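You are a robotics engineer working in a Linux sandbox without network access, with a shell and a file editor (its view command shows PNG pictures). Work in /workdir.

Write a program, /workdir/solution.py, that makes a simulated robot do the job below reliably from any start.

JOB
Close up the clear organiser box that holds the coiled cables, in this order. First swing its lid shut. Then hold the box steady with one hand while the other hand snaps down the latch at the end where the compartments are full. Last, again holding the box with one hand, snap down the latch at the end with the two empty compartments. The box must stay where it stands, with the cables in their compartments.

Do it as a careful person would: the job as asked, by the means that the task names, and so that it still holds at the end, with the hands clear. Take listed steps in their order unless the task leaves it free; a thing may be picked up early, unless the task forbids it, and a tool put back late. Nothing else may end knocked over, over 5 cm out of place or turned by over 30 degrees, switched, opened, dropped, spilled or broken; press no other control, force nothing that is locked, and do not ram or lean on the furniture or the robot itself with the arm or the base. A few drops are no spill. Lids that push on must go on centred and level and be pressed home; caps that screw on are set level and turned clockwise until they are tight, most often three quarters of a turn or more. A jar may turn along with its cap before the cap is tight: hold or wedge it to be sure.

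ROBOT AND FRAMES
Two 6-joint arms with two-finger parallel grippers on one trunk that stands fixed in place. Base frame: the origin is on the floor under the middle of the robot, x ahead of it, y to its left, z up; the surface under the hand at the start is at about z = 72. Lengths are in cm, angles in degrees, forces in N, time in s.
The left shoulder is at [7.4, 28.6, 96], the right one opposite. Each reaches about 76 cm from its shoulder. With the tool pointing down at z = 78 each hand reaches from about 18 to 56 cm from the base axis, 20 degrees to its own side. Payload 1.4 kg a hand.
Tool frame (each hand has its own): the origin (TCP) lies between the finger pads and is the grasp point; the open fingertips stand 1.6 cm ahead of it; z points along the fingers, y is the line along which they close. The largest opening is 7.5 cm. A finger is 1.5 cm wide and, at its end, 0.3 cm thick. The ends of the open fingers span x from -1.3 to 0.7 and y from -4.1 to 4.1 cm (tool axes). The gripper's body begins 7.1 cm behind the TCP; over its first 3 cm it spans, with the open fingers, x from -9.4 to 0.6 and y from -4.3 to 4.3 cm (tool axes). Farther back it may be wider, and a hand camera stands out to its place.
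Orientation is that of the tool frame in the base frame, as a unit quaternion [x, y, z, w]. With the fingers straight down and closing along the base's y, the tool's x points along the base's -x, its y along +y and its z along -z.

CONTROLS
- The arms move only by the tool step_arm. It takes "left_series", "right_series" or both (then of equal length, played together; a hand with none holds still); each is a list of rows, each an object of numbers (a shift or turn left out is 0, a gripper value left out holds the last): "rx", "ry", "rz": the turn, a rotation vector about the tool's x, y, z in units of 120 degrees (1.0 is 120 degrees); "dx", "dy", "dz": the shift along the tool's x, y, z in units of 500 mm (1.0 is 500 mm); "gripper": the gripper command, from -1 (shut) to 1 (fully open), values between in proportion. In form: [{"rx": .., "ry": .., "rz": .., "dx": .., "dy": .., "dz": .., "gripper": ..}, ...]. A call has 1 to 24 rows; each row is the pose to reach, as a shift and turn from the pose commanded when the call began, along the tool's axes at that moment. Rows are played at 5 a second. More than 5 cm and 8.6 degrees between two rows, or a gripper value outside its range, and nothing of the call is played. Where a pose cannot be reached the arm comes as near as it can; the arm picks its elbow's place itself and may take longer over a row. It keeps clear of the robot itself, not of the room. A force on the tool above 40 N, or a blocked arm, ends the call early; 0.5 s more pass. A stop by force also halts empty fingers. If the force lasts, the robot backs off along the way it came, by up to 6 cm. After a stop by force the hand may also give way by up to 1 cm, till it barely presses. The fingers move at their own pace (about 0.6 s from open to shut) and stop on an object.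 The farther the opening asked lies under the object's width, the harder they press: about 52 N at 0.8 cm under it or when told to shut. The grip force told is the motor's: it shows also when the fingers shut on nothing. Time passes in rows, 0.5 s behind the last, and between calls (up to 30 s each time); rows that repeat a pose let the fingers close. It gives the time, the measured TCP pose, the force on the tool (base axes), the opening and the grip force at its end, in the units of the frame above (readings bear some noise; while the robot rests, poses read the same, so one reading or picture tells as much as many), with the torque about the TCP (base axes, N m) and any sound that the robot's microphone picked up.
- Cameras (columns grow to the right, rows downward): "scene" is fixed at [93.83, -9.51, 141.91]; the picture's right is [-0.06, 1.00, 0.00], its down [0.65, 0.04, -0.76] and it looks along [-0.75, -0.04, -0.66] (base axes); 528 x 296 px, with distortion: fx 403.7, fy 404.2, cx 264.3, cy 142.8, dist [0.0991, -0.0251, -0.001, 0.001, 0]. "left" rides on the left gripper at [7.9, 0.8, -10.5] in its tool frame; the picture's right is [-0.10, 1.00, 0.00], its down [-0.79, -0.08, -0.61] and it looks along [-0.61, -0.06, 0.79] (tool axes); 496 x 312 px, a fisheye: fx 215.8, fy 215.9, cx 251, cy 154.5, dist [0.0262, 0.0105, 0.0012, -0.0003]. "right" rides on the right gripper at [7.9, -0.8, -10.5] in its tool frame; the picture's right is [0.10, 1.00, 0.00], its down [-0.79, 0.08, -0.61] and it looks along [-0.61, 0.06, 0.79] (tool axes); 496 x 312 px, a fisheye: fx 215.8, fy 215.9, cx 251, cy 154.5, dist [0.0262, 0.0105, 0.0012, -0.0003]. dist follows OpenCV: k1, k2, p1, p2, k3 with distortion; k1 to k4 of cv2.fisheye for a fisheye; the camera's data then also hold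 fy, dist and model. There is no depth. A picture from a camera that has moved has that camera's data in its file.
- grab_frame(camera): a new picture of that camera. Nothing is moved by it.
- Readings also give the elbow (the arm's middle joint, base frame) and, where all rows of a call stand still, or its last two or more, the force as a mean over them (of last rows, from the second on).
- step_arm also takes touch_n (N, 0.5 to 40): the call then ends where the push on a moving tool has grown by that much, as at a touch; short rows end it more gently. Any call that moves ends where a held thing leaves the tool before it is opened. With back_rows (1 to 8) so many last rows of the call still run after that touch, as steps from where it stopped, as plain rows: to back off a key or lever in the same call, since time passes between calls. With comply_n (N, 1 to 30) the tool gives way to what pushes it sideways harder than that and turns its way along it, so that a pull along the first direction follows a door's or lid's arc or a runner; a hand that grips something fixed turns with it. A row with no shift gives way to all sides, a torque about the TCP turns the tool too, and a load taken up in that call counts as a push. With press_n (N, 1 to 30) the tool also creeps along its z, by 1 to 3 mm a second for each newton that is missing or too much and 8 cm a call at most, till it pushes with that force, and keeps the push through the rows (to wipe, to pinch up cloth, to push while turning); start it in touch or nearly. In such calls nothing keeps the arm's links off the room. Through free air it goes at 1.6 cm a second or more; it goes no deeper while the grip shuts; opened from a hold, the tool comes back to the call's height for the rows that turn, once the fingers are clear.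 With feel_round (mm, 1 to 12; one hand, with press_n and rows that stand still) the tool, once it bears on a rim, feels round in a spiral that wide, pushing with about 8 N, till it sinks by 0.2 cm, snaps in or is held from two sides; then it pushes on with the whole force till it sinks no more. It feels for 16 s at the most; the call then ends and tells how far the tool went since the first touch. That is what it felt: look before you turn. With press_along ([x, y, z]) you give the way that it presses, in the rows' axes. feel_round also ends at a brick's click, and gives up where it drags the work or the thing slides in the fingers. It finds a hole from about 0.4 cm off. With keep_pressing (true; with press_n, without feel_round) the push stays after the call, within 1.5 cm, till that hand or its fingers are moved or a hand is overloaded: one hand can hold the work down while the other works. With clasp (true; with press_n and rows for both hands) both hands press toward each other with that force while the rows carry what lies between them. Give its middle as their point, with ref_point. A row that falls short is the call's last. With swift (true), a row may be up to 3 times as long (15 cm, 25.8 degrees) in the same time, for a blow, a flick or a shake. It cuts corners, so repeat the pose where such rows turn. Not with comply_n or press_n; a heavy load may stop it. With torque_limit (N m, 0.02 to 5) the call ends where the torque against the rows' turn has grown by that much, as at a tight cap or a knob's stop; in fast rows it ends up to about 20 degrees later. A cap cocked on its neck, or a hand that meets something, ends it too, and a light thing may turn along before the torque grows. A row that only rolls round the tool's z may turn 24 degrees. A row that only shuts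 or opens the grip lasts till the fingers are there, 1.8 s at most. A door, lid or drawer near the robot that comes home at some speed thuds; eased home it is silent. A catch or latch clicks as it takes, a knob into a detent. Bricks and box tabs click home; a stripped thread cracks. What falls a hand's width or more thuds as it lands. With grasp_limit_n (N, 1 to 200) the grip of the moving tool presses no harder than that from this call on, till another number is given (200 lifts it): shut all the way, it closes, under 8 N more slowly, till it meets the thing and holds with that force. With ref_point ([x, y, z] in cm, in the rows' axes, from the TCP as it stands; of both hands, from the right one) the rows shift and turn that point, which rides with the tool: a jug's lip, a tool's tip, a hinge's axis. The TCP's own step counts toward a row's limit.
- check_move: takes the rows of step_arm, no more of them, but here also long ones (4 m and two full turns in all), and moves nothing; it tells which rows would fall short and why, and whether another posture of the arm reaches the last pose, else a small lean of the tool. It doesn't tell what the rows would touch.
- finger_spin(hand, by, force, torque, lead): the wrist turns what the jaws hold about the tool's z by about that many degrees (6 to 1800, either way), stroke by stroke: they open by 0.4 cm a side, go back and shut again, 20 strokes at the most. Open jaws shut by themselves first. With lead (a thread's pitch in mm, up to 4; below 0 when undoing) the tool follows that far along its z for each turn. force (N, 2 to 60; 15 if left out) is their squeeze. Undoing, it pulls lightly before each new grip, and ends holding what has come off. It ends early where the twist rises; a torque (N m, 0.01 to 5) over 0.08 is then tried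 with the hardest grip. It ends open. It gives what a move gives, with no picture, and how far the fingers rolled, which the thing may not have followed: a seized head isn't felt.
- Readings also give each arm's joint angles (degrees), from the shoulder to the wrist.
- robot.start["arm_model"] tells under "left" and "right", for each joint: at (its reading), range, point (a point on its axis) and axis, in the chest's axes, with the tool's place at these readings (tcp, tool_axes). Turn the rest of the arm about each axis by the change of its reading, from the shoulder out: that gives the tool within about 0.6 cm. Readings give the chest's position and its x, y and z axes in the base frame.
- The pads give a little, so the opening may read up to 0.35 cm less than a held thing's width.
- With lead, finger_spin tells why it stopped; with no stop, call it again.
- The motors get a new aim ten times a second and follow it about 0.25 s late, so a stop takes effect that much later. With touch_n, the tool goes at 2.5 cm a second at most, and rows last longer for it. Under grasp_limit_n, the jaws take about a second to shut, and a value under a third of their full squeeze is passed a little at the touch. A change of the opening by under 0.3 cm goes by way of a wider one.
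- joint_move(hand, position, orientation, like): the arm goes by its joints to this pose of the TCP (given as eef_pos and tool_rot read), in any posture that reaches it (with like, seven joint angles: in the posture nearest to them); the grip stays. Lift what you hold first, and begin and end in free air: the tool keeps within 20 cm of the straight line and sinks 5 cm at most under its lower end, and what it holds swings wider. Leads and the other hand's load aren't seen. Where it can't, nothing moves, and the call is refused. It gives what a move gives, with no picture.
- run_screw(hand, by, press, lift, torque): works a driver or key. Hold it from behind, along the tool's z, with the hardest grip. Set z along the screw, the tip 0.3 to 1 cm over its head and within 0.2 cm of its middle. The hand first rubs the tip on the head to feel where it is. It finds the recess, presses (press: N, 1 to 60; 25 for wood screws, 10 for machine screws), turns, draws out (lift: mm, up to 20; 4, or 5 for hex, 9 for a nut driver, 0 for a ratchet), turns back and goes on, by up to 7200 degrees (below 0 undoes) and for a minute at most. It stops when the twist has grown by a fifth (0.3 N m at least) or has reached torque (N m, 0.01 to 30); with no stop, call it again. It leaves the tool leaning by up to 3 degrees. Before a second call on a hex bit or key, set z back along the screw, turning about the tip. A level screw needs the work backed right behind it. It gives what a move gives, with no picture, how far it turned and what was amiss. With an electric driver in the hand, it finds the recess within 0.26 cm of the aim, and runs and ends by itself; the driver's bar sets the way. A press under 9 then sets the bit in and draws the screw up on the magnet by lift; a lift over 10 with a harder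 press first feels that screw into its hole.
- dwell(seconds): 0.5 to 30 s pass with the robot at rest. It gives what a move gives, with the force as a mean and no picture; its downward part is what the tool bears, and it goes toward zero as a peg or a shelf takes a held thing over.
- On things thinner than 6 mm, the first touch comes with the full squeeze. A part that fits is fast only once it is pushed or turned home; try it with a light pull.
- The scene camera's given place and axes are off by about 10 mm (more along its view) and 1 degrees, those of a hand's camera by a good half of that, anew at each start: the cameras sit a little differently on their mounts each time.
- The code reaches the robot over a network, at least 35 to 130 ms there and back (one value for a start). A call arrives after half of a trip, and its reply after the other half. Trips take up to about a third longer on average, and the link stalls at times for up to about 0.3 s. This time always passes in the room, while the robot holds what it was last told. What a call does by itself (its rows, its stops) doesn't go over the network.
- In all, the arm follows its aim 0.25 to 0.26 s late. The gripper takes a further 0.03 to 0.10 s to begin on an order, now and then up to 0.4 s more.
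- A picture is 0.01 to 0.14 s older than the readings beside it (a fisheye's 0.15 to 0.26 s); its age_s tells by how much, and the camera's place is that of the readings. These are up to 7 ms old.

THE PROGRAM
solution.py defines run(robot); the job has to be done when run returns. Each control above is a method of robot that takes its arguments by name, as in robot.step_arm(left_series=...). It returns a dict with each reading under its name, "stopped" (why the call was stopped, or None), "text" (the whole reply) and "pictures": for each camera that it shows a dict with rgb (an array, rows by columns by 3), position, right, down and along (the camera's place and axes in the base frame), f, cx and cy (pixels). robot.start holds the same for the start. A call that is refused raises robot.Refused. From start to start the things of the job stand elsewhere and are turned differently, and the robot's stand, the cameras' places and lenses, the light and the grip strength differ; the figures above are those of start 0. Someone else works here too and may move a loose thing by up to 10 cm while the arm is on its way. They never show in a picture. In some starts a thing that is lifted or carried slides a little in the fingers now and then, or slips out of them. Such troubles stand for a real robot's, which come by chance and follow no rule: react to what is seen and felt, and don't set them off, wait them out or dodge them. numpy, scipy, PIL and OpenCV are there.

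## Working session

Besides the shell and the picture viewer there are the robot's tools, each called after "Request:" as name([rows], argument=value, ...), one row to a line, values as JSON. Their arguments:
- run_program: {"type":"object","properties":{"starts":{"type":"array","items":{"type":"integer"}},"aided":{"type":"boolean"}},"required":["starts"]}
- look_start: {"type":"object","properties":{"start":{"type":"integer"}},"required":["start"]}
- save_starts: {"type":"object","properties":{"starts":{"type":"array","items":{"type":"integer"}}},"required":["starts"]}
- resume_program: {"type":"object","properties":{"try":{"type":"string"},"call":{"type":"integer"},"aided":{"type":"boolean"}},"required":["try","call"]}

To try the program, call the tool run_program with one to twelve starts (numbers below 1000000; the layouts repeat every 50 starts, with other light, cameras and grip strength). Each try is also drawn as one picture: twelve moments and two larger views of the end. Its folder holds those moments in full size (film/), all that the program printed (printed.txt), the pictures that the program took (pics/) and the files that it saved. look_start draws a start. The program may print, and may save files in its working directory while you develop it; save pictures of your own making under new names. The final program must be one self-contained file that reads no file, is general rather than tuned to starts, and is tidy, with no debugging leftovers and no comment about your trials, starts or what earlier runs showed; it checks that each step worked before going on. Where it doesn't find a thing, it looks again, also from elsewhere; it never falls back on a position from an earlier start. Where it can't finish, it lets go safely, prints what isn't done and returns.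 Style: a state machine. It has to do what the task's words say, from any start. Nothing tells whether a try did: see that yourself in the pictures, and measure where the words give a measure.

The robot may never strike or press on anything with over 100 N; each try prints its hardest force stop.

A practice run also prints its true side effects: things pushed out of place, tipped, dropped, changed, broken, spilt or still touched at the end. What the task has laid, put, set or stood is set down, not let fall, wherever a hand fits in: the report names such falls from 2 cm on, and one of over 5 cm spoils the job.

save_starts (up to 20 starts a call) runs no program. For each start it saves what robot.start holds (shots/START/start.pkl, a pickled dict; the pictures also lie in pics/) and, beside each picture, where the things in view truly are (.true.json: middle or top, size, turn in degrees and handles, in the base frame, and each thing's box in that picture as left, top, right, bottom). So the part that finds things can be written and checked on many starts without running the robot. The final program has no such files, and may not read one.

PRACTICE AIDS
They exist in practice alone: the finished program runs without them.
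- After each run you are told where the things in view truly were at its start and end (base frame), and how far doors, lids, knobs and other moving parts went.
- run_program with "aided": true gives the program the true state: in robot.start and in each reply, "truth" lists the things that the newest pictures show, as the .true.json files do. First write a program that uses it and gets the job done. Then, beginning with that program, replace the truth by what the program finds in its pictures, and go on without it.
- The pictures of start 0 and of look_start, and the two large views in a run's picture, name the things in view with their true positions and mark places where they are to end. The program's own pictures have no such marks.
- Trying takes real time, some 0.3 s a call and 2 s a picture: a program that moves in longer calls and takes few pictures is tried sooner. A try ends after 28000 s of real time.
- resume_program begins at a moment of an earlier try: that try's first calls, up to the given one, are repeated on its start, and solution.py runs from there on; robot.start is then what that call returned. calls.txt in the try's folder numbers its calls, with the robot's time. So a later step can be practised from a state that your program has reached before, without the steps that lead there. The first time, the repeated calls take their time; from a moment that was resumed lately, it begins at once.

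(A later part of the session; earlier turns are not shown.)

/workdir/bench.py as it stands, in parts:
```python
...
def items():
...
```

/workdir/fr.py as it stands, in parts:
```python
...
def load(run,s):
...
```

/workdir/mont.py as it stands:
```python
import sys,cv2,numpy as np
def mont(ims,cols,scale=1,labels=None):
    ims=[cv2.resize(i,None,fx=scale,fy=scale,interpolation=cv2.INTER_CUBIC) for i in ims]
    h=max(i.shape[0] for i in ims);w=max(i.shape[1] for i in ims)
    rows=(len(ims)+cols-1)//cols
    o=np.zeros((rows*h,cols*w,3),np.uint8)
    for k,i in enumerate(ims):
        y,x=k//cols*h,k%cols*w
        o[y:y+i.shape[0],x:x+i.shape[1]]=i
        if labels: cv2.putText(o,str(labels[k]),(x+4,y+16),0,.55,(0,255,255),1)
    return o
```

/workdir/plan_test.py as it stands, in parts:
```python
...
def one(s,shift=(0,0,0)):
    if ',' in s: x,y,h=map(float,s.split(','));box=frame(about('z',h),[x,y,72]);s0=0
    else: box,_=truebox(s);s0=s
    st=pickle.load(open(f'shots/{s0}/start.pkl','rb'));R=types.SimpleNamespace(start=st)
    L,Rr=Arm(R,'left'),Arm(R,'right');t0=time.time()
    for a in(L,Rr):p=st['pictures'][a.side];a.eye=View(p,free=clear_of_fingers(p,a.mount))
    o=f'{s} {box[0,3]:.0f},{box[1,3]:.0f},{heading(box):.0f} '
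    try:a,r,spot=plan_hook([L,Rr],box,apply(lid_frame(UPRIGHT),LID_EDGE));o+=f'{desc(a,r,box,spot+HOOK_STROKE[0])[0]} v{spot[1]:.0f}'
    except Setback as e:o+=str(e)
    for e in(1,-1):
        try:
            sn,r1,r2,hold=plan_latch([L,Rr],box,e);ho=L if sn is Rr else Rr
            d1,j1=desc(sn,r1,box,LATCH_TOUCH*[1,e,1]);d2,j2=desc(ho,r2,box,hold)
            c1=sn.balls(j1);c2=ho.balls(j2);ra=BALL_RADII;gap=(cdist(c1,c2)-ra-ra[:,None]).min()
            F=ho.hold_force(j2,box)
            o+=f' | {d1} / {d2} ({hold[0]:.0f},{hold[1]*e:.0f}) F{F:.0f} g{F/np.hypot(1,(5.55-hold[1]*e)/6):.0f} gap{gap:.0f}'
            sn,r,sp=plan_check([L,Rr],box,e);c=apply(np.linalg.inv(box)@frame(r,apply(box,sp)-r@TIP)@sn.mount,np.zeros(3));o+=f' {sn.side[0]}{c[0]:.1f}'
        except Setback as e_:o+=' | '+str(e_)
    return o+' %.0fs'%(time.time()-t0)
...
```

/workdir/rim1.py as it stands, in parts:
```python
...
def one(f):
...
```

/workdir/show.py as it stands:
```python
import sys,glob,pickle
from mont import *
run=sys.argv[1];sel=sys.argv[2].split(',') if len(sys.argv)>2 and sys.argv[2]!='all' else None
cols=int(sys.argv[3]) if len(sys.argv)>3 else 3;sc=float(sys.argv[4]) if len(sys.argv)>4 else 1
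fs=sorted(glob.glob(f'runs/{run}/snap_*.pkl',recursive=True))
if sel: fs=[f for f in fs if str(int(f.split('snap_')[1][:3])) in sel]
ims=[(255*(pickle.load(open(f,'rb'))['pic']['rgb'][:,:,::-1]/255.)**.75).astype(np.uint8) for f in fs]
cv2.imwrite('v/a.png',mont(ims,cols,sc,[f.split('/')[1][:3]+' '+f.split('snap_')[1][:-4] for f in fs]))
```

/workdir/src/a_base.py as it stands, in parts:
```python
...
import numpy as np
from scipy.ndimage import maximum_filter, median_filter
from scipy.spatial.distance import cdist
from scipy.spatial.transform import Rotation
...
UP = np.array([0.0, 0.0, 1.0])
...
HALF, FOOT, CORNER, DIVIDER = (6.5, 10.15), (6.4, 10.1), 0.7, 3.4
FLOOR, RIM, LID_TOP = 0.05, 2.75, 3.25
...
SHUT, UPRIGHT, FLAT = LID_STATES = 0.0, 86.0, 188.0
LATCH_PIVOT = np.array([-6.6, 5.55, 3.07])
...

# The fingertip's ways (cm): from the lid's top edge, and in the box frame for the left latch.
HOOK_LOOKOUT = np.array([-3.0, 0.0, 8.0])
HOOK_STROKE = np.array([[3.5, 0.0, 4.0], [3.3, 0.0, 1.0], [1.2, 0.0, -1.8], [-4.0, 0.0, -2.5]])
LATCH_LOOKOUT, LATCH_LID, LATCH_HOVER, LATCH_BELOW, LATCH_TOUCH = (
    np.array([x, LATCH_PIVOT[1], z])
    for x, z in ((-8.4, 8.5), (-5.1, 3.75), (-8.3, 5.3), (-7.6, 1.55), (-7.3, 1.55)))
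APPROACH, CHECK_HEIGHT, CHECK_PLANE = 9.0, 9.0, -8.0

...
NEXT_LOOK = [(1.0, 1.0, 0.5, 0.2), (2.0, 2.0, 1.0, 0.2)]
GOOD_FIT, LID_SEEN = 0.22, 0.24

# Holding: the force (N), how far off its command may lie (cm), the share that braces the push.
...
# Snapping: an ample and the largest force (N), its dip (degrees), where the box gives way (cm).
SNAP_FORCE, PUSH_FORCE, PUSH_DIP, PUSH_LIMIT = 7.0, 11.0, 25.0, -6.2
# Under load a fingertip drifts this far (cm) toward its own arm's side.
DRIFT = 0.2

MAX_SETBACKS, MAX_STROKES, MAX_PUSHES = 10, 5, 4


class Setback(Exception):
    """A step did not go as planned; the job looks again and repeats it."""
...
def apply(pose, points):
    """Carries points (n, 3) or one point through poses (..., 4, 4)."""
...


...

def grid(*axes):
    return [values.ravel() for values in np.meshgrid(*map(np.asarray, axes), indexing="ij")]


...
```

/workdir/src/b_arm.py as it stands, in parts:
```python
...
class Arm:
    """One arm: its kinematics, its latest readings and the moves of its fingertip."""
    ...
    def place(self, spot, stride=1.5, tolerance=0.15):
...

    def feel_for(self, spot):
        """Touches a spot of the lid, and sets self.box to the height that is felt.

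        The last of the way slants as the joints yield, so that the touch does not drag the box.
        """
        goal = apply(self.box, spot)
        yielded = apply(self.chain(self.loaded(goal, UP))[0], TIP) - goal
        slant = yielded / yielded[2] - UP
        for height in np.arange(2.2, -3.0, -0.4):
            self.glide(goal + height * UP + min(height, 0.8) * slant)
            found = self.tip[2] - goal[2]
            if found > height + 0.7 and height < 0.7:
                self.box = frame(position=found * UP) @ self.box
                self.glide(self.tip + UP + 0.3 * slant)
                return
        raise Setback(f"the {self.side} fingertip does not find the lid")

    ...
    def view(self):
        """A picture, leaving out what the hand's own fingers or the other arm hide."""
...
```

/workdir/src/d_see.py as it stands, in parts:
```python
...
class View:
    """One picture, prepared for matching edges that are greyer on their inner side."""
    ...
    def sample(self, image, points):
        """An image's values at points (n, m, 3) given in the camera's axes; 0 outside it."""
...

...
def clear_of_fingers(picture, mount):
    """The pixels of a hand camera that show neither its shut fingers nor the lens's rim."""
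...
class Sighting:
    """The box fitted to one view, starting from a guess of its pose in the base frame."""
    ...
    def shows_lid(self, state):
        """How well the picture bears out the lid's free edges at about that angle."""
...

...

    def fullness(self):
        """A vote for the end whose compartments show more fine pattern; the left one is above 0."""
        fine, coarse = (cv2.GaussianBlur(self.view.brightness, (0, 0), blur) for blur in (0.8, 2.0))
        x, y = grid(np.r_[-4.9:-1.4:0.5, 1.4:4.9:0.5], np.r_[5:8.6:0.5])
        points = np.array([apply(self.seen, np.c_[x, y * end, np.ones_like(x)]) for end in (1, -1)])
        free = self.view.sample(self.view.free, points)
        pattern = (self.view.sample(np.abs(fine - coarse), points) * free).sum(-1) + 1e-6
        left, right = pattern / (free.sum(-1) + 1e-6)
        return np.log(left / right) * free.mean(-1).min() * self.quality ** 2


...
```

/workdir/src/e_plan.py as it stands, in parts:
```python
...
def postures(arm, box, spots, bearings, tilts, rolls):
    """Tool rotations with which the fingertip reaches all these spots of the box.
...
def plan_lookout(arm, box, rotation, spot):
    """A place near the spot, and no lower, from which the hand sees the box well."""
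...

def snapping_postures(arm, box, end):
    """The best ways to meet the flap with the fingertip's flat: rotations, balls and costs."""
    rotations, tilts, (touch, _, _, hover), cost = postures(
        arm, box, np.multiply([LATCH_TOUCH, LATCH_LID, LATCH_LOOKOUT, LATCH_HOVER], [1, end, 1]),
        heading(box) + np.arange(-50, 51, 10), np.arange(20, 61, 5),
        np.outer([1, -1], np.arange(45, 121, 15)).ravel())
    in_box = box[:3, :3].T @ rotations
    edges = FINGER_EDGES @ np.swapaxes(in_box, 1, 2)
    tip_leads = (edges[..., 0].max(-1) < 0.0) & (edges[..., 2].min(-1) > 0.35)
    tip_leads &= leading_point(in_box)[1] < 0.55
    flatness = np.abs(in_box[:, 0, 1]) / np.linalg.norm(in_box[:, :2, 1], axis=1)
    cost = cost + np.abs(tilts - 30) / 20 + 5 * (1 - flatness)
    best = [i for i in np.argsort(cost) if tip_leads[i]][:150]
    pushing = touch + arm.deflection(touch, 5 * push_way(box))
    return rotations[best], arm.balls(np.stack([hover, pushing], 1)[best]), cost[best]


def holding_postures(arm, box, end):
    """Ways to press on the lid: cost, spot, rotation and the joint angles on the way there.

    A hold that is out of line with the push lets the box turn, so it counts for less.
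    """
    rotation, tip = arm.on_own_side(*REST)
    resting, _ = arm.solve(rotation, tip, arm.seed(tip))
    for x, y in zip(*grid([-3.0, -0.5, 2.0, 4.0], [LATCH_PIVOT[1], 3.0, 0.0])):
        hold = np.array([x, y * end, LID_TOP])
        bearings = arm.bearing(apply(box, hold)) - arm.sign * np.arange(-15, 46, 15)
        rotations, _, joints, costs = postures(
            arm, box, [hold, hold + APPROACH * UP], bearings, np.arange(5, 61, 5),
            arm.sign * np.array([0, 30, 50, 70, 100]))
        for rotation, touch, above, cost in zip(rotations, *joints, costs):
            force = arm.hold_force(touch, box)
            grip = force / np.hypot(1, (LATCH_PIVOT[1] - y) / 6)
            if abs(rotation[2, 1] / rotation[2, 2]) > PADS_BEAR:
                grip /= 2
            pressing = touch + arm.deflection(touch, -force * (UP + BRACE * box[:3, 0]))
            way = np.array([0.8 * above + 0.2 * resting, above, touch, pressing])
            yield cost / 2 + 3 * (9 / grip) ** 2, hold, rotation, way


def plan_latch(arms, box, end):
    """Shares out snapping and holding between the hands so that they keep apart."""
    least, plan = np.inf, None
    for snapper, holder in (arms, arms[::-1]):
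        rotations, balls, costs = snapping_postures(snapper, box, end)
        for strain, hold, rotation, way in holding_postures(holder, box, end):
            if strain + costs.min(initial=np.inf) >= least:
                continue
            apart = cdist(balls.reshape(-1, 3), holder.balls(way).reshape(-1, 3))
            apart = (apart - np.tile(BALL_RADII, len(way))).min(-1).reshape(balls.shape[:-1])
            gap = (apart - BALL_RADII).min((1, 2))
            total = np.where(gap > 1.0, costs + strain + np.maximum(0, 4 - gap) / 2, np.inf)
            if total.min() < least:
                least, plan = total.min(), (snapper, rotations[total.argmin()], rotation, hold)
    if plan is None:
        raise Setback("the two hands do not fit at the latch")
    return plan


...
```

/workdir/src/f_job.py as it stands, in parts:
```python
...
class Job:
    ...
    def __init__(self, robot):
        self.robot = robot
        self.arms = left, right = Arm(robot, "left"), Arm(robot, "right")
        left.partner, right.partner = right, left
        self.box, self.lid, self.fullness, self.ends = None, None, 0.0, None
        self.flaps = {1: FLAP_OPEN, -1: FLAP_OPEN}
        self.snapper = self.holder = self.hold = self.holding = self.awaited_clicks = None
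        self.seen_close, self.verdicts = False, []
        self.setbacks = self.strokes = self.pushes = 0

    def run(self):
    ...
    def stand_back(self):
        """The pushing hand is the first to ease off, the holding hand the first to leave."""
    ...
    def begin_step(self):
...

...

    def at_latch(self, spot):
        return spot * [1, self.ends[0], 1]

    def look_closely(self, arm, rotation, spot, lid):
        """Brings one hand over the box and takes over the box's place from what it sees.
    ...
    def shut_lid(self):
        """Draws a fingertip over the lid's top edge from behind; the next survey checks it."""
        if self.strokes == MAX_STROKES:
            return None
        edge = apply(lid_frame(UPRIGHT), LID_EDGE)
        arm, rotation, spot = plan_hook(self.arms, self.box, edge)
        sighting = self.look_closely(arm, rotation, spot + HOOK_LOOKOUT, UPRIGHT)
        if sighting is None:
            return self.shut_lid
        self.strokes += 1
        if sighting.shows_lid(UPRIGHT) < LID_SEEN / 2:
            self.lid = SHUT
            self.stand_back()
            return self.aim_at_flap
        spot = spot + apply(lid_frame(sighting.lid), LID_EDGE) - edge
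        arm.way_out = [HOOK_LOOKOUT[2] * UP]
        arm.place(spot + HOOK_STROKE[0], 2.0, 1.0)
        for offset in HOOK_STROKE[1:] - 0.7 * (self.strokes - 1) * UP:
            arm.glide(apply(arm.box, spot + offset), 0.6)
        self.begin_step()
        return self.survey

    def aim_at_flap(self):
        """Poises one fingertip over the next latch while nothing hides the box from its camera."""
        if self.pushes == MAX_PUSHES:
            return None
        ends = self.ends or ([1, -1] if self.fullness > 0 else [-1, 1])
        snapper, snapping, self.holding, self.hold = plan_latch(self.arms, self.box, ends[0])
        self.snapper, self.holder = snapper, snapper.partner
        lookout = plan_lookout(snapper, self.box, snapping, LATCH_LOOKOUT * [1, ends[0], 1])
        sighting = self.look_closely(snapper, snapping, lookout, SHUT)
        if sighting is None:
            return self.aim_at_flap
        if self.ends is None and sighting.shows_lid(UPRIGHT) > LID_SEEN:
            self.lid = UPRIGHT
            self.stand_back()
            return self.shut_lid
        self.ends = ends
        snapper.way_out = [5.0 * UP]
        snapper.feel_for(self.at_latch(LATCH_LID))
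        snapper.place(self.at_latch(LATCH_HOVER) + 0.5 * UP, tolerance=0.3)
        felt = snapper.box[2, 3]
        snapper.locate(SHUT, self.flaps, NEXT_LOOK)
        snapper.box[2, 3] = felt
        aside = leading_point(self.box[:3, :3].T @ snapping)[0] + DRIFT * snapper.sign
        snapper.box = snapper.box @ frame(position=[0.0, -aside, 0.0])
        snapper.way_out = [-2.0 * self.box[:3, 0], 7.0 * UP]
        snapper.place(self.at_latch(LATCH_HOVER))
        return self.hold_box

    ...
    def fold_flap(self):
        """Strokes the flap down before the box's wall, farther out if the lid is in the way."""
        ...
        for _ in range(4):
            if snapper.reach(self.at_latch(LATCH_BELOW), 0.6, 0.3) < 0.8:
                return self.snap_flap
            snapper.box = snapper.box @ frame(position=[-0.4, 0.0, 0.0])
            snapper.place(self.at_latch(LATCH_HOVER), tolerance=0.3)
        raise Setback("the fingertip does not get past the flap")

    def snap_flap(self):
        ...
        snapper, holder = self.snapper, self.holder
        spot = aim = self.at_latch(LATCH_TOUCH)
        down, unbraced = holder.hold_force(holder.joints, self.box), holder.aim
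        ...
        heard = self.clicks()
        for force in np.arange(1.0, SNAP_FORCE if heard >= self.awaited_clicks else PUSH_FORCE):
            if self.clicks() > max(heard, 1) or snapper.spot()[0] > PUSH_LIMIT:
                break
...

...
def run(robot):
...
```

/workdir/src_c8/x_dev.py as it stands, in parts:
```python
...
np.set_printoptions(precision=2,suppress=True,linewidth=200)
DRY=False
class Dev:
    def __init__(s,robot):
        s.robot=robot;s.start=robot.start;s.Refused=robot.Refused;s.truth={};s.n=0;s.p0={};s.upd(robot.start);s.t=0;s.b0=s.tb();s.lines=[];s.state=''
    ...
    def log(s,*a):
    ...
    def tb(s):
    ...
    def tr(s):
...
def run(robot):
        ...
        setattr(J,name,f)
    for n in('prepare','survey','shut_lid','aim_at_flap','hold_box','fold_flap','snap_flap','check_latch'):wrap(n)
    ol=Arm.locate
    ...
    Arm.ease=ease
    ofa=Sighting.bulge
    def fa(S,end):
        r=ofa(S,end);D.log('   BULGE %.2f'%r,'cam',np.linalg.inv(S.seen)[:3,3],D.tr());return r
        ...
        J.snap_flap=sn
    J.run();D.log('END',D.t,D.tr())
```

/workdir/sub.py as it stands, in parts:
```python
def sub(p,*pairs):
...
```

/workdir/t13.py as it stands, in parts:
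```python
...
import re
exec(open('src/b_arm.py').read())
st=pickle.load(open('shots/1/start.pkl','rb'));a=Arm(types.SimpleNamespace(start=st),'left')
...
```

View /workdir/v/a.png

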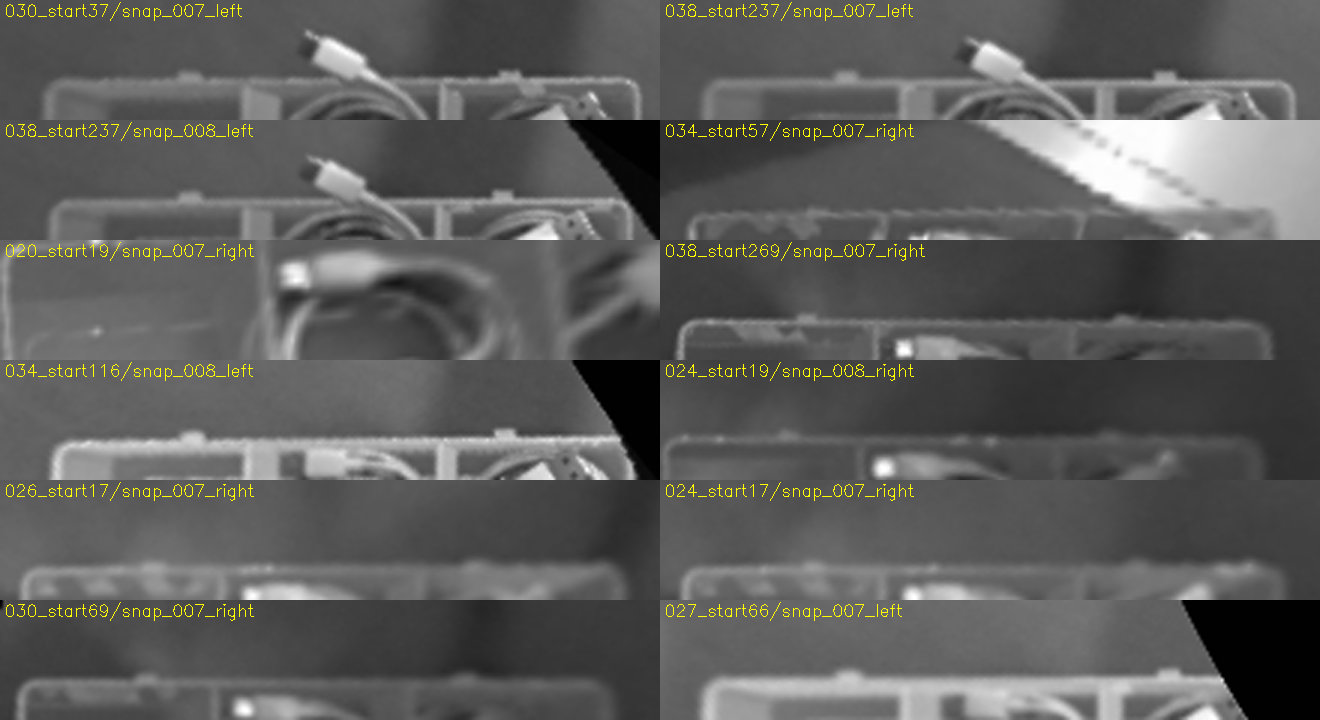

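```bash
cd /workdir && python - <<'E'
from sub import sub
sub('src/a_base.py',
('''from scipy.ndimage import maximum_filter, median_filter
''','''from scipy.ndimage import maximum_filter, median_filter, minimum_filter
'''),
('''# The fingertip's ways (cm): from the lid's top edge, and in the box frame for the left latch.
''','''# The fingertip's ways (cm): from the lid's top edge, and as x and z before the box's front wall.
'''),
('''LATCH_LOOKOUT, LATCH_LID, LATCH_HOVER, LATCH_BELOW, LATCH_TOUCH = (
    np.array([x, LATCH_PIVOT[1], z])
    for x, z in ((-8.4, 8.5), (-5.1, 3.75), (-8.3, 5.3), (-7.6, 1.55), (-7.3, 1.55)))
''','''FRONT_LOOKOUT, ON_LID, ON_BENCH = (-8.4, 8.5), (-5.1, 3.75), (-10.5, 0.5)
ABOVE_FLAP, BEFORE_FLAP, ON_FLAP = (-8.3, 5.3), (-7.6, 1.5), (-7.3, 1.5)
TUCK_STROKE = [(-9.5, 3.6), (-8.4, 3.55), (-7.3, 3.55), (-6.3, 3.55), (-5.3, 3.55)]
'''),
('''GOOD_FIT, LID_SEEN = 0.22, 0.24
''','''GOOD_FIT, LID_SEEN, PLUG_SEEN = 0.22, 0.24, 0.4
'''),
('''7.0, 11.0, 25.0, -6.2
''','''7.0, 11.0, 25.0, -6.5
'''),
('''MAX_SETBACKS, MAX_STROKES, MAX_PUSHES = 10, 5, 4
''','''MAX_SETBACKS, MAX_TUCKS, MAX_STROKES, MAX_PUSHES = 10, 3, 5, 4
'''),
('''def grid(*axes):
''','''def level_with(places, y):
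    """Spots of the box at this y, for places given as x and z."""
    return np.insert(places, 1, y, axis=-1)


def grid(*axes):
'''))
sub('src/d_see.py',
('''    def fullness(self):
''','''    def stray_plug(self):
        """The y at which a white plug juts out over the front rim, or None."""
        y = np.arange(-11.0, 11.0, 0.1)
        points = apply(self.seen, np.transpose(grid([-HALF[0] - 0.7], y, [LID_TOP])))[None]
        line, free = (self.view.sample(image, points)[0]
                      for image in (self.view.brightness, self.view.free))
        paler = minimum_filter((line - median_filter(line, 61, mode="nearest")) * (free > 0.99), 7)
        plug = y[(paler > PLUG_SEEN) & (np.abs(y) < HALF[1] - 1.0)]
        return np.median(plug) if len(plug) else None

    def fullness(self):
'''))
sub('src/b_arm.py',
('''        """Touches a spot of the lid, and sets self.box to the height that is felt.
''','''        """Touches the lid or the bench at a spot, and sets self.box to the height that is felt.
'''),
('''fingertip does not find the lid")''','''fingertip feels nothing under it")'''))
sub('src/e_plan.py',
('''def snapping_postures(arm, box, end):
    """The best ways to meet the flap with the fingertip's flat: rotations, balls and costs."""
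    rotations, tilts, (touch, _, _, hover), cost = postures(
        arm, box, np.multiply([LATCH_TOUCH, LATCH_LID, LATCH_LOOKOUT, LATCH_HOVER], [1, end, 1]),
''','''def pushing_postures(arm, box, y):
    """The best ways to face the front wall with the fingertip's flat: rotations, balls, costs."""
    rotations, tilts, (touch, _, _, hover), cost = postures(
        arm, box, level_with([ON_FLAP, ON_LID, FRONT_LOOKOUT, ABOVE_FLAP], y),
'''),
('''def holding_postures(''','''def plan_tuck(arms, box, y):
    """Chooses the hand and its rotation for sweeping in over the front rim."""
    options = [(cost, arm, rotation) for arm in arms
               for rotation, _, cost in zip(*pushing_postures(arm, box, y))]
    if not options:
        raise Setback("the plug on the rim is out of reach")
    return min(options, key=lambda option: option[0])[1:]


def holding_postures('''),
('''snapping_postures(snapper, box, end)''','''pushing_postures(snapper, box, end * LATCH_PIVOT[1])'''))
sub('src/f_job.py',
('''        self.seen_close, self.verdicts = False, []
        self.setbacks = self.strokes = self.pushes = 0
''','''        self.seen_close, self.plug, self.verdicts = False, None, []
        self.setbacks = self.tucks = self.strokes = self.pushes = 0
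'''),
('''    def at_latch(self, spot):
        return spot * [1, self.ends[0], 1]
''','''    def at_latch(self, place):
        return level_with(place, self.ends[0] * LATCH_PIVOT[1])
'''),
('''        self.strokes += 1
        if sighting.shows_lid(UPRIGHT) < LID_SEEN / 2:
            self.lid = SHUT
            self.stand_back()
            return self.aim_at_flap
''','''        if sighting.shows_lid(UPRIGHT) < LID_SEEN / 2:
            self.lid, self.strokes = SHUT, self.strokes + 1
            self.stand_back()
            return self.aim_at_flap
        self.plug = sighting.stray_plug()
        if self.plug is not None and self.tucks < MAX_TUCKS:
            self.stand_back()
            return self.tuck_plug
        self.strokes += 1
'''),
('''    def aim_at_flap(self):
''','''    def tuck_plug(self):
        """Sweeps a plug off the rim into its compartment, where the lid will not pinch it."""
        self.tucks += 1
        arm, rotation = plan_tuck(self.arms, self.box, self.plug)
        lookout = plan_lookout(arm, self.box, rotation, level_with(FRONT_LOOKOUT, self.plug))
        plug = self.look_closely(arm, rotation, lookout, UPRIGHT).stray_plug()
        if plug is not None:
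            arm.way_out = [6.0 * UP]
            arm.place(level_with(ON_BENCH, plug) + 5.0 * UP, tolerance=0.5)
            arm.feel_for(level_with(ON_BENCH, plug))
            for spot in level_with(TUCK_STROKE, plug):
                arm.place(spot - 0.15 * (self.tucks - 1) * UP, 0.4)
        self.begin_step()
        return self.survey

    def aim_at_flap(self):
'''),
('''        lookout = plan_lookout(snapper, self.box, snapping, LATCH_LOOKOUT * [1, ends[0], 1])
''','''        lookout = level_with(FRONT_LOOKOUT, ends[0] * LATCH_PIVOT[1])
        lookout = plan_lookout(snapper, self.box, snapping, lookout)
'''),
('self.at_latch(LATCH_LID)','self.at_latch(ON_LID)'),
('self.at_latch(LATCH_HOVER) + 0.5','self.at_latch(ABOVE_FLAP) + 0.5'),
('self.at_latch(LATCH_HOVER))\n        return self.hold_box','self.at_latch(ABOVE_FLAP))\n        return self.hold_box'),
('self.at_latch(LATCH_BELOW)','self.at_latch(BEFORE_FLAP)'),
('self.at_latch(LATCH_HOVER), tol','self.at_latch(ABOVE_FLAP), tol'),
('self.at_latch(LATCH_TOUCH)','self.at_latch(ON_FLAP)'),
('''        for force in np.arange(1.0, SNAP_FORCE if heard >= self.awaited_clicks else PUSH_FORCE):
''','''        for force in (0.5, 0.5, *range(1, SNAP_FORCE if heard >= self.awaited_clicks else PUSH_FORCE)):
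'''))
sub('src/a_base.py',('''7.0, 11.0, 25.0, -6.5''','''7, 11, 25.0, -6.5'''))
sub('src/x_dev.py',("'shut_lid','aim","'shut_lid','tuck_plug','aim"),
('''    ofa=Sighting.bulge
''','''    osp=Sighting.stray_plug
    def sp(S):
        r=osp(S);t=D.truth.get('coiled ivory cable small plug',{})
        D.log('   PLUG',r,apply(np.linalg.inv(D.tb()),t.get('centre',[0,0,0])),t.get('yaw'));return r
    Sighting.stray_plug=sp
    opl=Arm.place
    def pl(a,spot,*x,**k):
        opl(a,spot,*x,**k)
        if D.state=='tuck_plug':
            t=D.truth.get('coiled ivory cable small plug',{});D.log('   tuck',a.spot(),apply(np.linalg.inv(D.tb()),t.get('centre',[0,0,0])),t.get('yaw'),D.tr())
    Arm.place=pl
    ofa=Sighting.bulge
'''))
E
sed -i 's/LATCH_TOUCH\*\[1,e,1\]/level_with(ON_FLAP,e*5.55)/' plan_test.py; sh build.sh; python lint.py; grep -n "LATCH_[LHBT]" solution.py; sh build.sh x_dev.py
```

```text
unused name WIDE 344
unused name FINE 345
unused name JOINTS 449
long 1092 103 for force in (0.5, 0.5, *range(1, SNAP_FORCE if heard >= self.awaited_clicks else PUSH_FORCE)):
1124 lines
```

Request:
run_program(starts=[287,337], aided=true)

```text
start 287: the program ran to its end; ended at 541 s after 357 calls; force stops 0; side effects: coil plug c was pushed out of place; coil plug c was pushed out of place; coil plug a was pushed out of place; coil plug a was pushed out of place; coil plug c was pushed out of place; picture: runs/039_start287/film.png
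truly, at the start (base frame, cm): organiser box lid middle [66.1, 2.3, 81.3], turned to 86.4 degrees (shut 0.0, open 200.0); clear organiser box middle [59.4, 4.1, 73.3], turned -105.0 degrees; coiled ivory cable small plug middle [52.9, 5.9, 75.2], turned 136.0 degrees; front left coiled white cable wide plug middle [56.8, 12.1, 73.4], turned 14.0 degrees; coiled ivory cable middle [56.4, 5.1, 72.8]; front left coiled white cable middle [58.3, 11.1, 72.7]; front left coiled white cable small plug middle [60.1, 12.8, 73.4], turned 21.0 degrees; coiled ivory cable wide plug middle [58.1, 3.7, 73.5], turned -174.0 degrees
truly, at the end (base frame, cm): organiser box lid middle [62.0, 1.9, 75.4], turned to 0.3 degrees (shut 0.0, open 200.0); clear organiser box middle [61.9, 2.0, 73.3], turned -120.0 degrees; right organiser box latch middle [53.5, 0.3, 74.4], turned to 0.0 degrees (shut 0.0, open 110.0); right white pillow middle [22.9, -73.2, 79.4]; red cable middle [69.0, -44.5, 72.2]
truly, parts that move: organiser box lid turns from 0 (shut) to 200 (open) degrees: 86.4 at the start, 0.1 to 86.4 on the way, 0.3 at the end; right bench drawer slides from 0 (shut) to 360 (open) mm: 0 at the start, 0 to 0 on the way, 0 at the end; left bench drawer slides from 0 (shut) to 360 (open) mm: 0 at the start, 0 to 0 on the way, 0 at the end; left organiser box latch turns from 0 (shut) to 110 (open) degrees: 88 at the start, -0 to 88 on the way, 0 at the end; right organiser box latch turns from 0 (shut) to 110 (open) degrees: 88 at the start, 0 to 88 on the way, 0 at the end
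Setback: the latch has not snapped
Setback: the latch has not snapped
Setback: the latch has not snapped
The box is closed up.

start 337: the program ran to its end; ended at 483 s after 314 calls; force stops 0; side effects: coil plug c was pushed out of place; picture: runs/039_start337/film.png
truly, at the start (base frame, cm): organiser box lid middle [66.1, 2.3, 81.3], turned to 86.4 degrees (shut 0.0, open 200.0); clear organiser box middle [59.4, 4.1, 73.3], turned -105.0 degrees; coiled ivory cable small plug middle [52.9, 5.9, 75.2], turned 136.0 degrees; front left coiled white cable wide plug middle [56.8, 12.1, 73.4], turned 14.0 degrees; coiled ivory cable middle [56.4, 5.1, 72.8]; coiled ivory cable wide plug middle [58.1, 3.7, 73.5], turned -174.0 degrees; right bench drawer middle [31.5, -24.2, 59.3], slid to 0.0 (shut 0.0, open 36.0); front left coiled white cable middle [58.3, 11.2, 72.7]; front left coiled white cable small plug middle [60.1, 12.8, 73.4], turned 21.0 degrees
truly, at the end (base frame, cm): organiser box lid middle [60.9, 2.7, 75.6], turned to 2.5 degrees (shut 0.0, open 200.0); clear organiser box middle [60.7, 2.8, 73.3], turned -110.0 degrees; right bench drawer middle [31.5, -24.2, 59.3], slid to 0.0 (shut 0.0, open 36.0)
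truly, parts that move: organiser box lid turns from 0 (shut) to 200 (open) degrees: 86.4 at the start, 2.2 to 86.4 on the way, 2.5 at the end; right bench drawer slides from 0 (shut) to 360 (open) mm: 0 at the start, 0 to 0 on the way, 0 at the end; left bench drawer slides from 0 (shut) to 360 (open) mm: 0 at the start, 0 to 0 on the way, 0 at the end; left organiser box latch turns from 0 (shut) to 110 (open) degrees: 88 at the start, 10.1 to 88 on the way, 16 at the end; right organiser box latch turns from 0 (shut) to 110 (open) degrees: 88 at the start, 87.8 to 88 on the way, 87.8 at the end
Setback: the latch has not snapped
Setback: the latch has not snapped
Setback: the latch has not snapped
Setback: the latch has not snapped
Not done: snap the full end's latch, snap the empty end's latch
```

```bash
cd /workdir && for s in 287 337; do python lg.py 039_start$s full | cut -c1-170 | head -42 | grep -v "^press"; done; ls runs/039_start287/*.pkl | sed -n 8,18p
```

```text
#### 039_start287
== prepare 16.1 [86.4, N, N] d[0. 0.] 0 p0,0
== survey 19.9 [86.4, N, N] d[0. 0.] 0 p0,0 [60.37 3.84] -14.2 true [59.63 4.04] -15.0 lid 86.0 full 0.70
see 7 left q 0.54 lid 84 u0.57 chg [0.34 -0.49 0.53] vs true [1.11 -0.49 0.53] skew [-0. 0.1 -1.2] tilt 55 e84
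PLUG 0.29999999999995985 [-6.98 0.06 3.2 ] 136.0
== shut_lid 35.3 [86.4, 88, N] d[0. 0.] 0 p0,0,0
see 8 left q 0.56 lid 84 u0.65 chg [-0.73 0.11 0.38] vs true [0.38 -0.38 0.38] skew [-0.7 0.3 -1. ] tilt 30 e75
PLUG N [-6.98 0.06 3.2 ] 136.0
== tuck_plug 39.8 [86.4, 88, 88] d[0. 0.] 0 p0,0,0
== survey 49.3 [86.4, 88, 88] d[0. 0.] 0 p0,0,0 [60.37 3.87] -14.2 true [59.63 4.04] -15.0 lid 86.0 full 1.39
see 12 left q 0.55 lid 84 u0.58 chg [0.28 -0.52 0.61] vs true [1.05 -0.48 0.61] skew [-0. -0.1 -1.3] tilt 55 e84
PLUG 0.24999999999996003 [-6.98 0.06 3.2 ] 136.0
== shut_lid 64.5 [86.4, 88, 88] d[0. 0.] 0 p0,0,0
see 13 left q 0.52 lid 83 u0.57 chg [-0.8 0.33 0.51] vs true [0.24 -0.16 0.51] skew [-1.3 0.1 -1.9] tilt 30 e89
PLUG N [-6.98 0.06 3.2 ] 136.0
== tuck_plug 69.1 [86.4, 88, 88] d[0. 0.] 0 p0,0,0
== survey 78.4 [86.4, 88, 88] d[0. 0.] 0 p0,0,0 [60.34 3.87] -14.2 true [59.63 4.04] -15.0 lid 86.0 full 2.10
see 17 left q 0.55 lid 84 u0.56 chg [0.19 -0.61 0.61] vs true [0.93 -0.58 0.61] skew [-0.1 -0.3 -1.3] tilt 55 e84
PLUG 0.29999999999995985 [-6.98 0.06 3.2 ] 136.0
== shut_lid 94.0 [86.4, 88, 88] d[0. 0.] 0 p0,0,0
see 18 left q 0.55 lid 85 u0.60 chg [-0.55 0.23 0.37] vs true [0.37 -0.36 0.37] skew [-0.7 0.1 -1.2] tilt 30 e76
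PLUG N [-6.98 0.06 3.2 ] 136.0
== tuck_plug 98.5 [86.4, 88, 88] d[0. 0.] 0 p0,0,0
== survey 108.1 [86.4, 88, 88] d[0. 0.] 0 p0,0,0 [60.38 3.85] -14.2 true [59.63 4.04] -15.0 lid 86.0 full 2.79
see 22 left q 0.55 lid 84 u0.57 chg [0.21 -0.53 0.62] vs true [0.99 -0.51 0.62] skew [-0.1 -0.2 -1.2] tilt 55 e85
PLUG 0.29999999999995985 [-6.98 0.06 3.2 ] 136.0
== shut_lid 131.7 [1.4, 88, 88] d[0. 0.] 0 p0,0,0
== survey 139.9 [1.4, 88, 88] d[0. 0.] 0 p0,0,0 [60.32 3.97] -14.4 true [59.63 4.04] -15.0 lid 0 full 3.07
see 26 left q 0.42 lid -0 u0.02 chg [-0.53 -0.56 0.37] vs true [0.16 -0.45 0.37] skew [0.7 -1.1 -2. ] tilt 35 e95
steps 2.2/0.19 1.8/0.21 1.4/0.14 1.0/0.50 0.6/-0.02 0.2/0.10 -0.2/0.47 -0.6/0.82 1.2/-0.63 [1.4, 88, 88] d[0. 0.] 0 p0,0,0
FELT [0. 0. 0.22] at [-4.91 5.56 3.97] [0.92 -0.5 -3.06] e86 [1.4, 88, 88] d[0.03 -0.1 ] 0 p0,-1,-1
see 27 left q 0.42 lid 0 u0.05 chg [0.14 0.39 -0.05] vs true [0.26 0.04 0.53] skew [-0.5 -0.2 -2.1] tilt 35 e97
== aim_at_flap 175.7 [1.4, 88, 88] d[0.03 -0.1 ] 0 p0,-1,-1
see 28 right q 0.42 lid 0 u0.01 chg [-0.48 1.03 1.29] vs true [-0.36 0.67 1.29] skew [0.9 -3.5 -0.2] tilt 40 e54
== hold_box 187.0 [1.0, 88, 87.9] d[0.17 0.15] 0 p0,-2,-1 [-0.99 2.12 3.42] [-0.91 2.21 3.24] [-0.7 -0.87 -4.48]
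step_arm 189.1 N ['heard: click, thud']
== fold_flap 190.1 [1.0, 88, 87.9] d[0.26 0.17] 0 p-1,-4,-3 [-7.68 5.58 1.48]
#### 039_start337
== prepare 15.8 [86.4, N, N] d[0. 0.] 0 p0,0
== survey 19.5 [86.4, N, N] d[0. 0.] 0 p0,0 [60.43 3.77] -14.5 true [59.63 4.04] -15.0 lid 86.0 full 0.69
see 7 left q 0.58 lid 84 u0.62 chg [0.18 -0.32 0.54] vs true [1.02 -0.38 0.54] skew [-0.1 -0.2 -1.3] tilt 55 e84
PLUG 0.1999999999999602 [-6.98 0.06 3.2 ] 136.0
== shut_lid 34.9 [86.4, 88, N] d[0. 0.] 0 p0,0,0
see 8 left q 0.59 lid 84 u0.70 chg [-0.63 -0. 0.64] vs true [0.39 -0.38 0.64] skew [-0.7 0.6 -1.3] tilt 30 e76
PLUG N [-6.98 0.06 3.2 ] 136.0
== tuck_plug 39.4 [86.4, 88, 88] d[0. 0.] 0 p0,0,0
== survey 48.7 [86.4, 88, 88] d[0. 0.] 0 p0,0,0 [60.44 3.78] -14.4 true [59.63 4.04] -15.0 lid 86.0 full 1.39
see 12 left q 0.58 lid 84 u0.61 chg [0.07 -0.38 0.66] vs true [0.92 -0.42 0.66] skew [-0.3 -0.6 -1.3] tilt 55 e84
PLUG 0.24999999999996003 [-6.98 0.06 3.2 ] 136.0
== shut_lid 63.6 [86.4, 88, 88] d[0. 0.] 0 p0,0,0
see 13 left q 0.59 lid 84 u0.69 chg [-0.58 0.01 0.62] vs true [0.34 -0.41 0.62] skew [-0.7 0.4 -1.6] tilt 30 e76
PLUG N [-6.98 0.06 3.2 ] 136.0
== tuck_plug 68.1 [86.4, 88, 88] d[0. 0.] 0 p0,0,0
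== survey 77.5 [86.4, 88, 88] d[0. 0.] 0 p0,0,0 [60.45 3.78] -14.5 true [59.63 4.04] -15.0 lid 86.0 full 2.10
see 17 left q 0.57 lid 84 u0.61 chg [0.07 -0.39 0.58] vs true [0.94 -0.43 0.58] skew [-0.4 -0.5 -1.2] tilt 55 e84
PLUG 0.24999999999996003 [-6.98 0.06 3.2 ] 136.0
== shut_lid 92.8 [86.4, 88, 88] d[0. 0.] 0 p0,0,0
see 18 left q 0.57 lid 84 u0.67 chg [-0.54 0.08 0.44] vs true [0.39 -0.35 0.44] skew [-1. -0.3 -1.2] tilt 30 e76
PLUG N [-6.98 0.06 3.2 ] 136.0
== tuck_plug 97.3 [86.4, 88, 88] d[0. 0.] 0 p0,0,0
== survey 106.8 [86.4, 88, 88] d[0. 0.] 0 p0,0,0 [60.44 3.78] -14.4 true [59.63 4.04] -15.0 lid 86.0 full 2.87
see 22 left q 0.57 lid 85 u0.58 chg [-0.05 -0.36 0.62] vs true [0.8 -0.4 0.62] skew [-0.3 -0.9 -1.3] tilt 55 e84
PLUG 0.1999999999999602 [-6.98 0.06 3.2 ] 136.0
== shut_lid 129.2 [2.5, 88, 88] d[0. 0.] 0 p0,0,0
== survey 137.2 [2.5, 88, 88] d[0. 0.] 0 p0,0,0 [60.27 3.64] -14.6 true [59.63 4.04] -15.0 lid 0 full 3.21
see 26 left q 0.43 lid 0 u0.03 chg [-0.34 0.03 0.23] vs true [0.38 -0.18 0.23] skew [-0.9 0.4 -2.2] tilt 30 e89
steps 2.2/-0.04 1.8/-0.06 1.4/0.14 1.0/-0.16 0.6/0.05 0.2/0.40 -0.2/0.77 1.6/0.20 [2.5, 88, 88] d[0. 0.] 0 p0,0,0
FELT [0. 0. 0.57] at [-4.56 5.44 4.32] [-0.04 0.11 -1.35] e77 [2.5, 88, 88] d[0. 0.] 0 p0,0,0
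see 27 left q 0.43 lid 0 u0.04 chg [-0.27 0.01 -0.1 ] vs true [0.11 -0.18 0.7 ] skew [-0.5 0.9 -2. ] tilt 30 e91
== aim_at_flap 172.7 [2.5, 88, 88] d[0. 0.] 0 p0,0,0
see 28 right q 0.36 lid -0 u0.04 chg [-0.28 0.82 1.17] vs true [0.1 0.63 1.17] skew [1.9 -0.2 -0.4] tilt 45 e51
== hold_box 183.6 [2.3, 88, 88] d[0. 0.] 0 p0,-1,-1 [-3.34 2.36 3.8 ] [-3.29 2.19 3.62] [-0.08 0.15 -5.87]
step_arm 185.7 N ['heard: click']
== fold_flap 189.4 [2.2, 10.5, 88] d[0. 0.] 0 p0,-1,-1 [-7.37 5.54 2.01]
step_arm 190.6 N ['heard: click']
runs/039_start287/snap_007_left_shut_lid.pkl
runs/039_start287/snap_008_left_tuck_plug.pkl
runs/039_start287/snap_009_left_survey.pkl
runs/039_start287/snap_010_right_survey.pkl
runs/039_start287/snap_011_scene_survey.pkl
runs/039_start287/snap_012_left_shut_lid.pkl
runs/039_start287/snap_013_left_tuck_plug.pkl
runs/039_start287/snap_014_left_survey.pkl
runs/039_start287/snap_015_right_survey.pkl
runs/039_start287/snap_016_scene_survey.pkl
runs/039_start287/snap_017_left_shut_lid.pkl
```

```bash
cd /workdir && python show.py 039_start287 7,8 2 1.6
```

```text
(no output)
```

View /workdir/v/a.png

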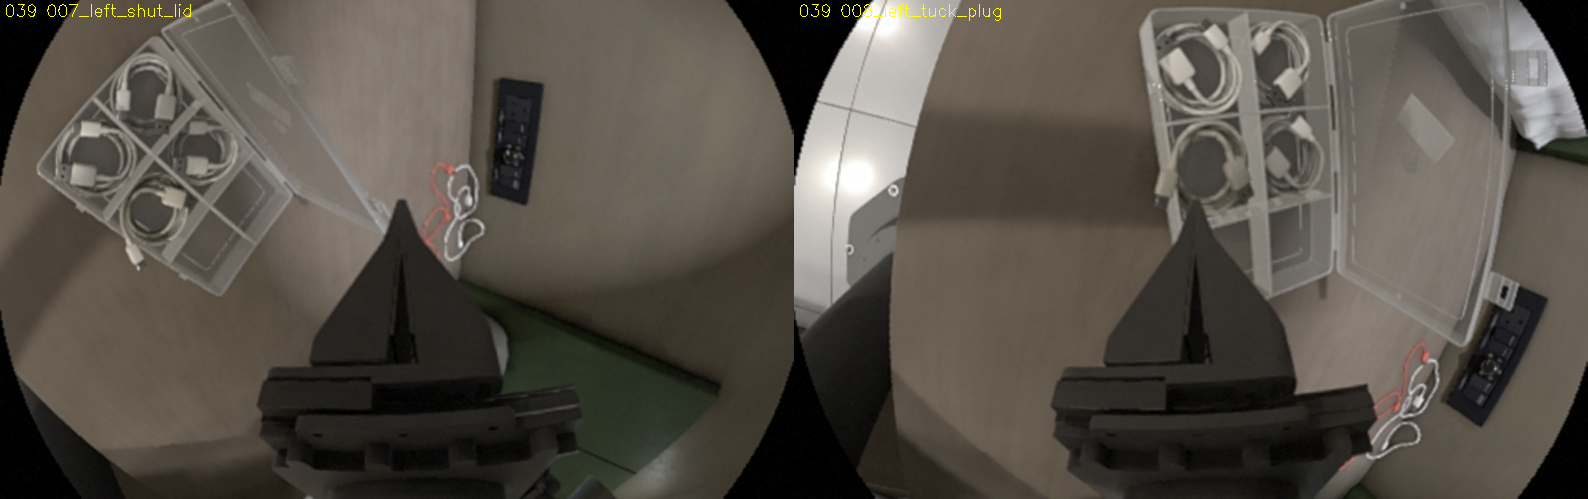

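```bash
cd /workdir && cat > rim3.py <<'E'
from vlib import *
from rim1 import one
import os
R=pickle.load(open('rim.pkl','rb'))
if len(R)<80:
    R+=[one(f) for f in sorted(glob.glob('runs/039*/snap_00[78]*.pkl')+glob.glob('runs/039*/snap_01[23]*.pkl'))];pickle.dump(R,open('rim.pkl','wb'))
res={}
for f,seen,q in R:
    sn=pickle.load(open(f,'rb'));v=View(sn['pic'],free=clear_of_fingers(sn['pic'],sn['mount'][sn['cam']]))
    y=np.arange(-11,11,.1);P=apply(seen,np.transpose(grid([-7.2],y,[3.25])))[None];fr=v.sample(v.free,P)[0]
    pos=int(f.split('start')[1].split('/')[0])%50==37
    for w in((1,0),(1,1),(1,2),(0,1)):
        line=v.sample(w[0]*v.brightness+w[1]*v.greyness,P)[0]
        p=minimum_filter((line-median_filter(line,61,mode='nearest'))*(fr>.99),7)[19:-19].max()
        res.setdefault(w,{}).setdefault(pos,[]).append(p)
for w,r in res.items():print(w,np.array(r[True]),np.sort(r[False])[-5:])
E
export OMP_NUM_THREADS=1 OPENBLAS_NUM_THREADS=1; python rim3.py
```

```text
(1, 0) [0.92 0.9  0.75 0.9  0.18 0.92 0.13 0.91 0.04 0.92 0.08] [0.09 0.1  0.12 0.13 0.16]
(1, 1) [1.16 1.15 0.99 1.15 0.22 1.17 0.07 1.16 0.04 1.16 0.04] [0.11 0.12 0.13 0.15 0.15]
(1, 2) [1.38 1.39 1.22 1.39 0.27 1.42 0.09 1.39 0.06 1.39 0.06] [0.15 0.15 0.15 0.17 0.19]
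(0, 1) [0.22 0.24 0.22 0.24 0.06 0.25 0.02 0.24 0.02 0.22 0.03] [0.04 0.05 0.05 0.05 0.06]
```

```bash
cd /workdir && python - <<'E'
from sub import sub
sub('src/d_see.py',
('''        y = np.arange(-11.0, 11.0, 0.1)
''','''        view, y = self.view, np.arange(-11.0, 11.0, 0.1)
'''),
('''        line, free = (self.view.sample(image, points)[0]
                      for image in (self.view.brightness, self.view.free))
''','''        line = view.sample(view.brightness + view.greyness, points)[0]
        free = view.sample(view.free, points)[0]
'''))
sub('src/f_job.py',
('''        plug = self.look_closely(arm, rotation, lookout, UPRIGHT).stray_plug()
        if plug is not None:
            arm.way_out = [6.0 * UP]
            arm.place(level_with(ON_BENCH, plug) + 5.0 * UP, tolerance=0.5)
            arm.feel_for(level_with(ON_BENCH, plug))
            for spot in level_with(TUCK_STROKE, plug):
                arm.place(spot - 0.15 * (self.tucks - 1) * UP, 0.4)
''','''        self.look_closely(arm, rotation, lookout, UPRIGHT)
        arm.way_out = [6.0 * UP]
        arm.place(level_with(ON_BENCH, self.plug) + 5.0 * UP, tolerance=0.5)
        arm.feel_for(level_with(ON_BENCH, self.plug))
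        for spot in level_with(TUCK_STROKE, self.plug):
            arm.place(spot - 0.15 * (self.tucks - 1) * UP, 0.4)
'''),
('''        for force in (0.5, 0.5, *range(1, SNAP_FORCE if heard >= self.awaited_clicks else PUSH_FORCE)):
''','''        most = SNAP_FORCE if heard >= self.awaited_clicks else PUSH_FORCE
        for force in (0.5, 0.5, *range(1, most + 1)):
'''))
sub('src/a_base.py',('''7, 11, 25.0, -6.5''','''6, 10, 25.0, -6.5'''))
sub('src/x_dev.py',("    J.run();","    if STOP:\n        J.aim_at_flap=lambda:None\n    J.run();"),("DRY=False\n","DRY=False\nSTOP=True\n"))
E
sh build.sh x_dev.py
```

```text
(no output)
```

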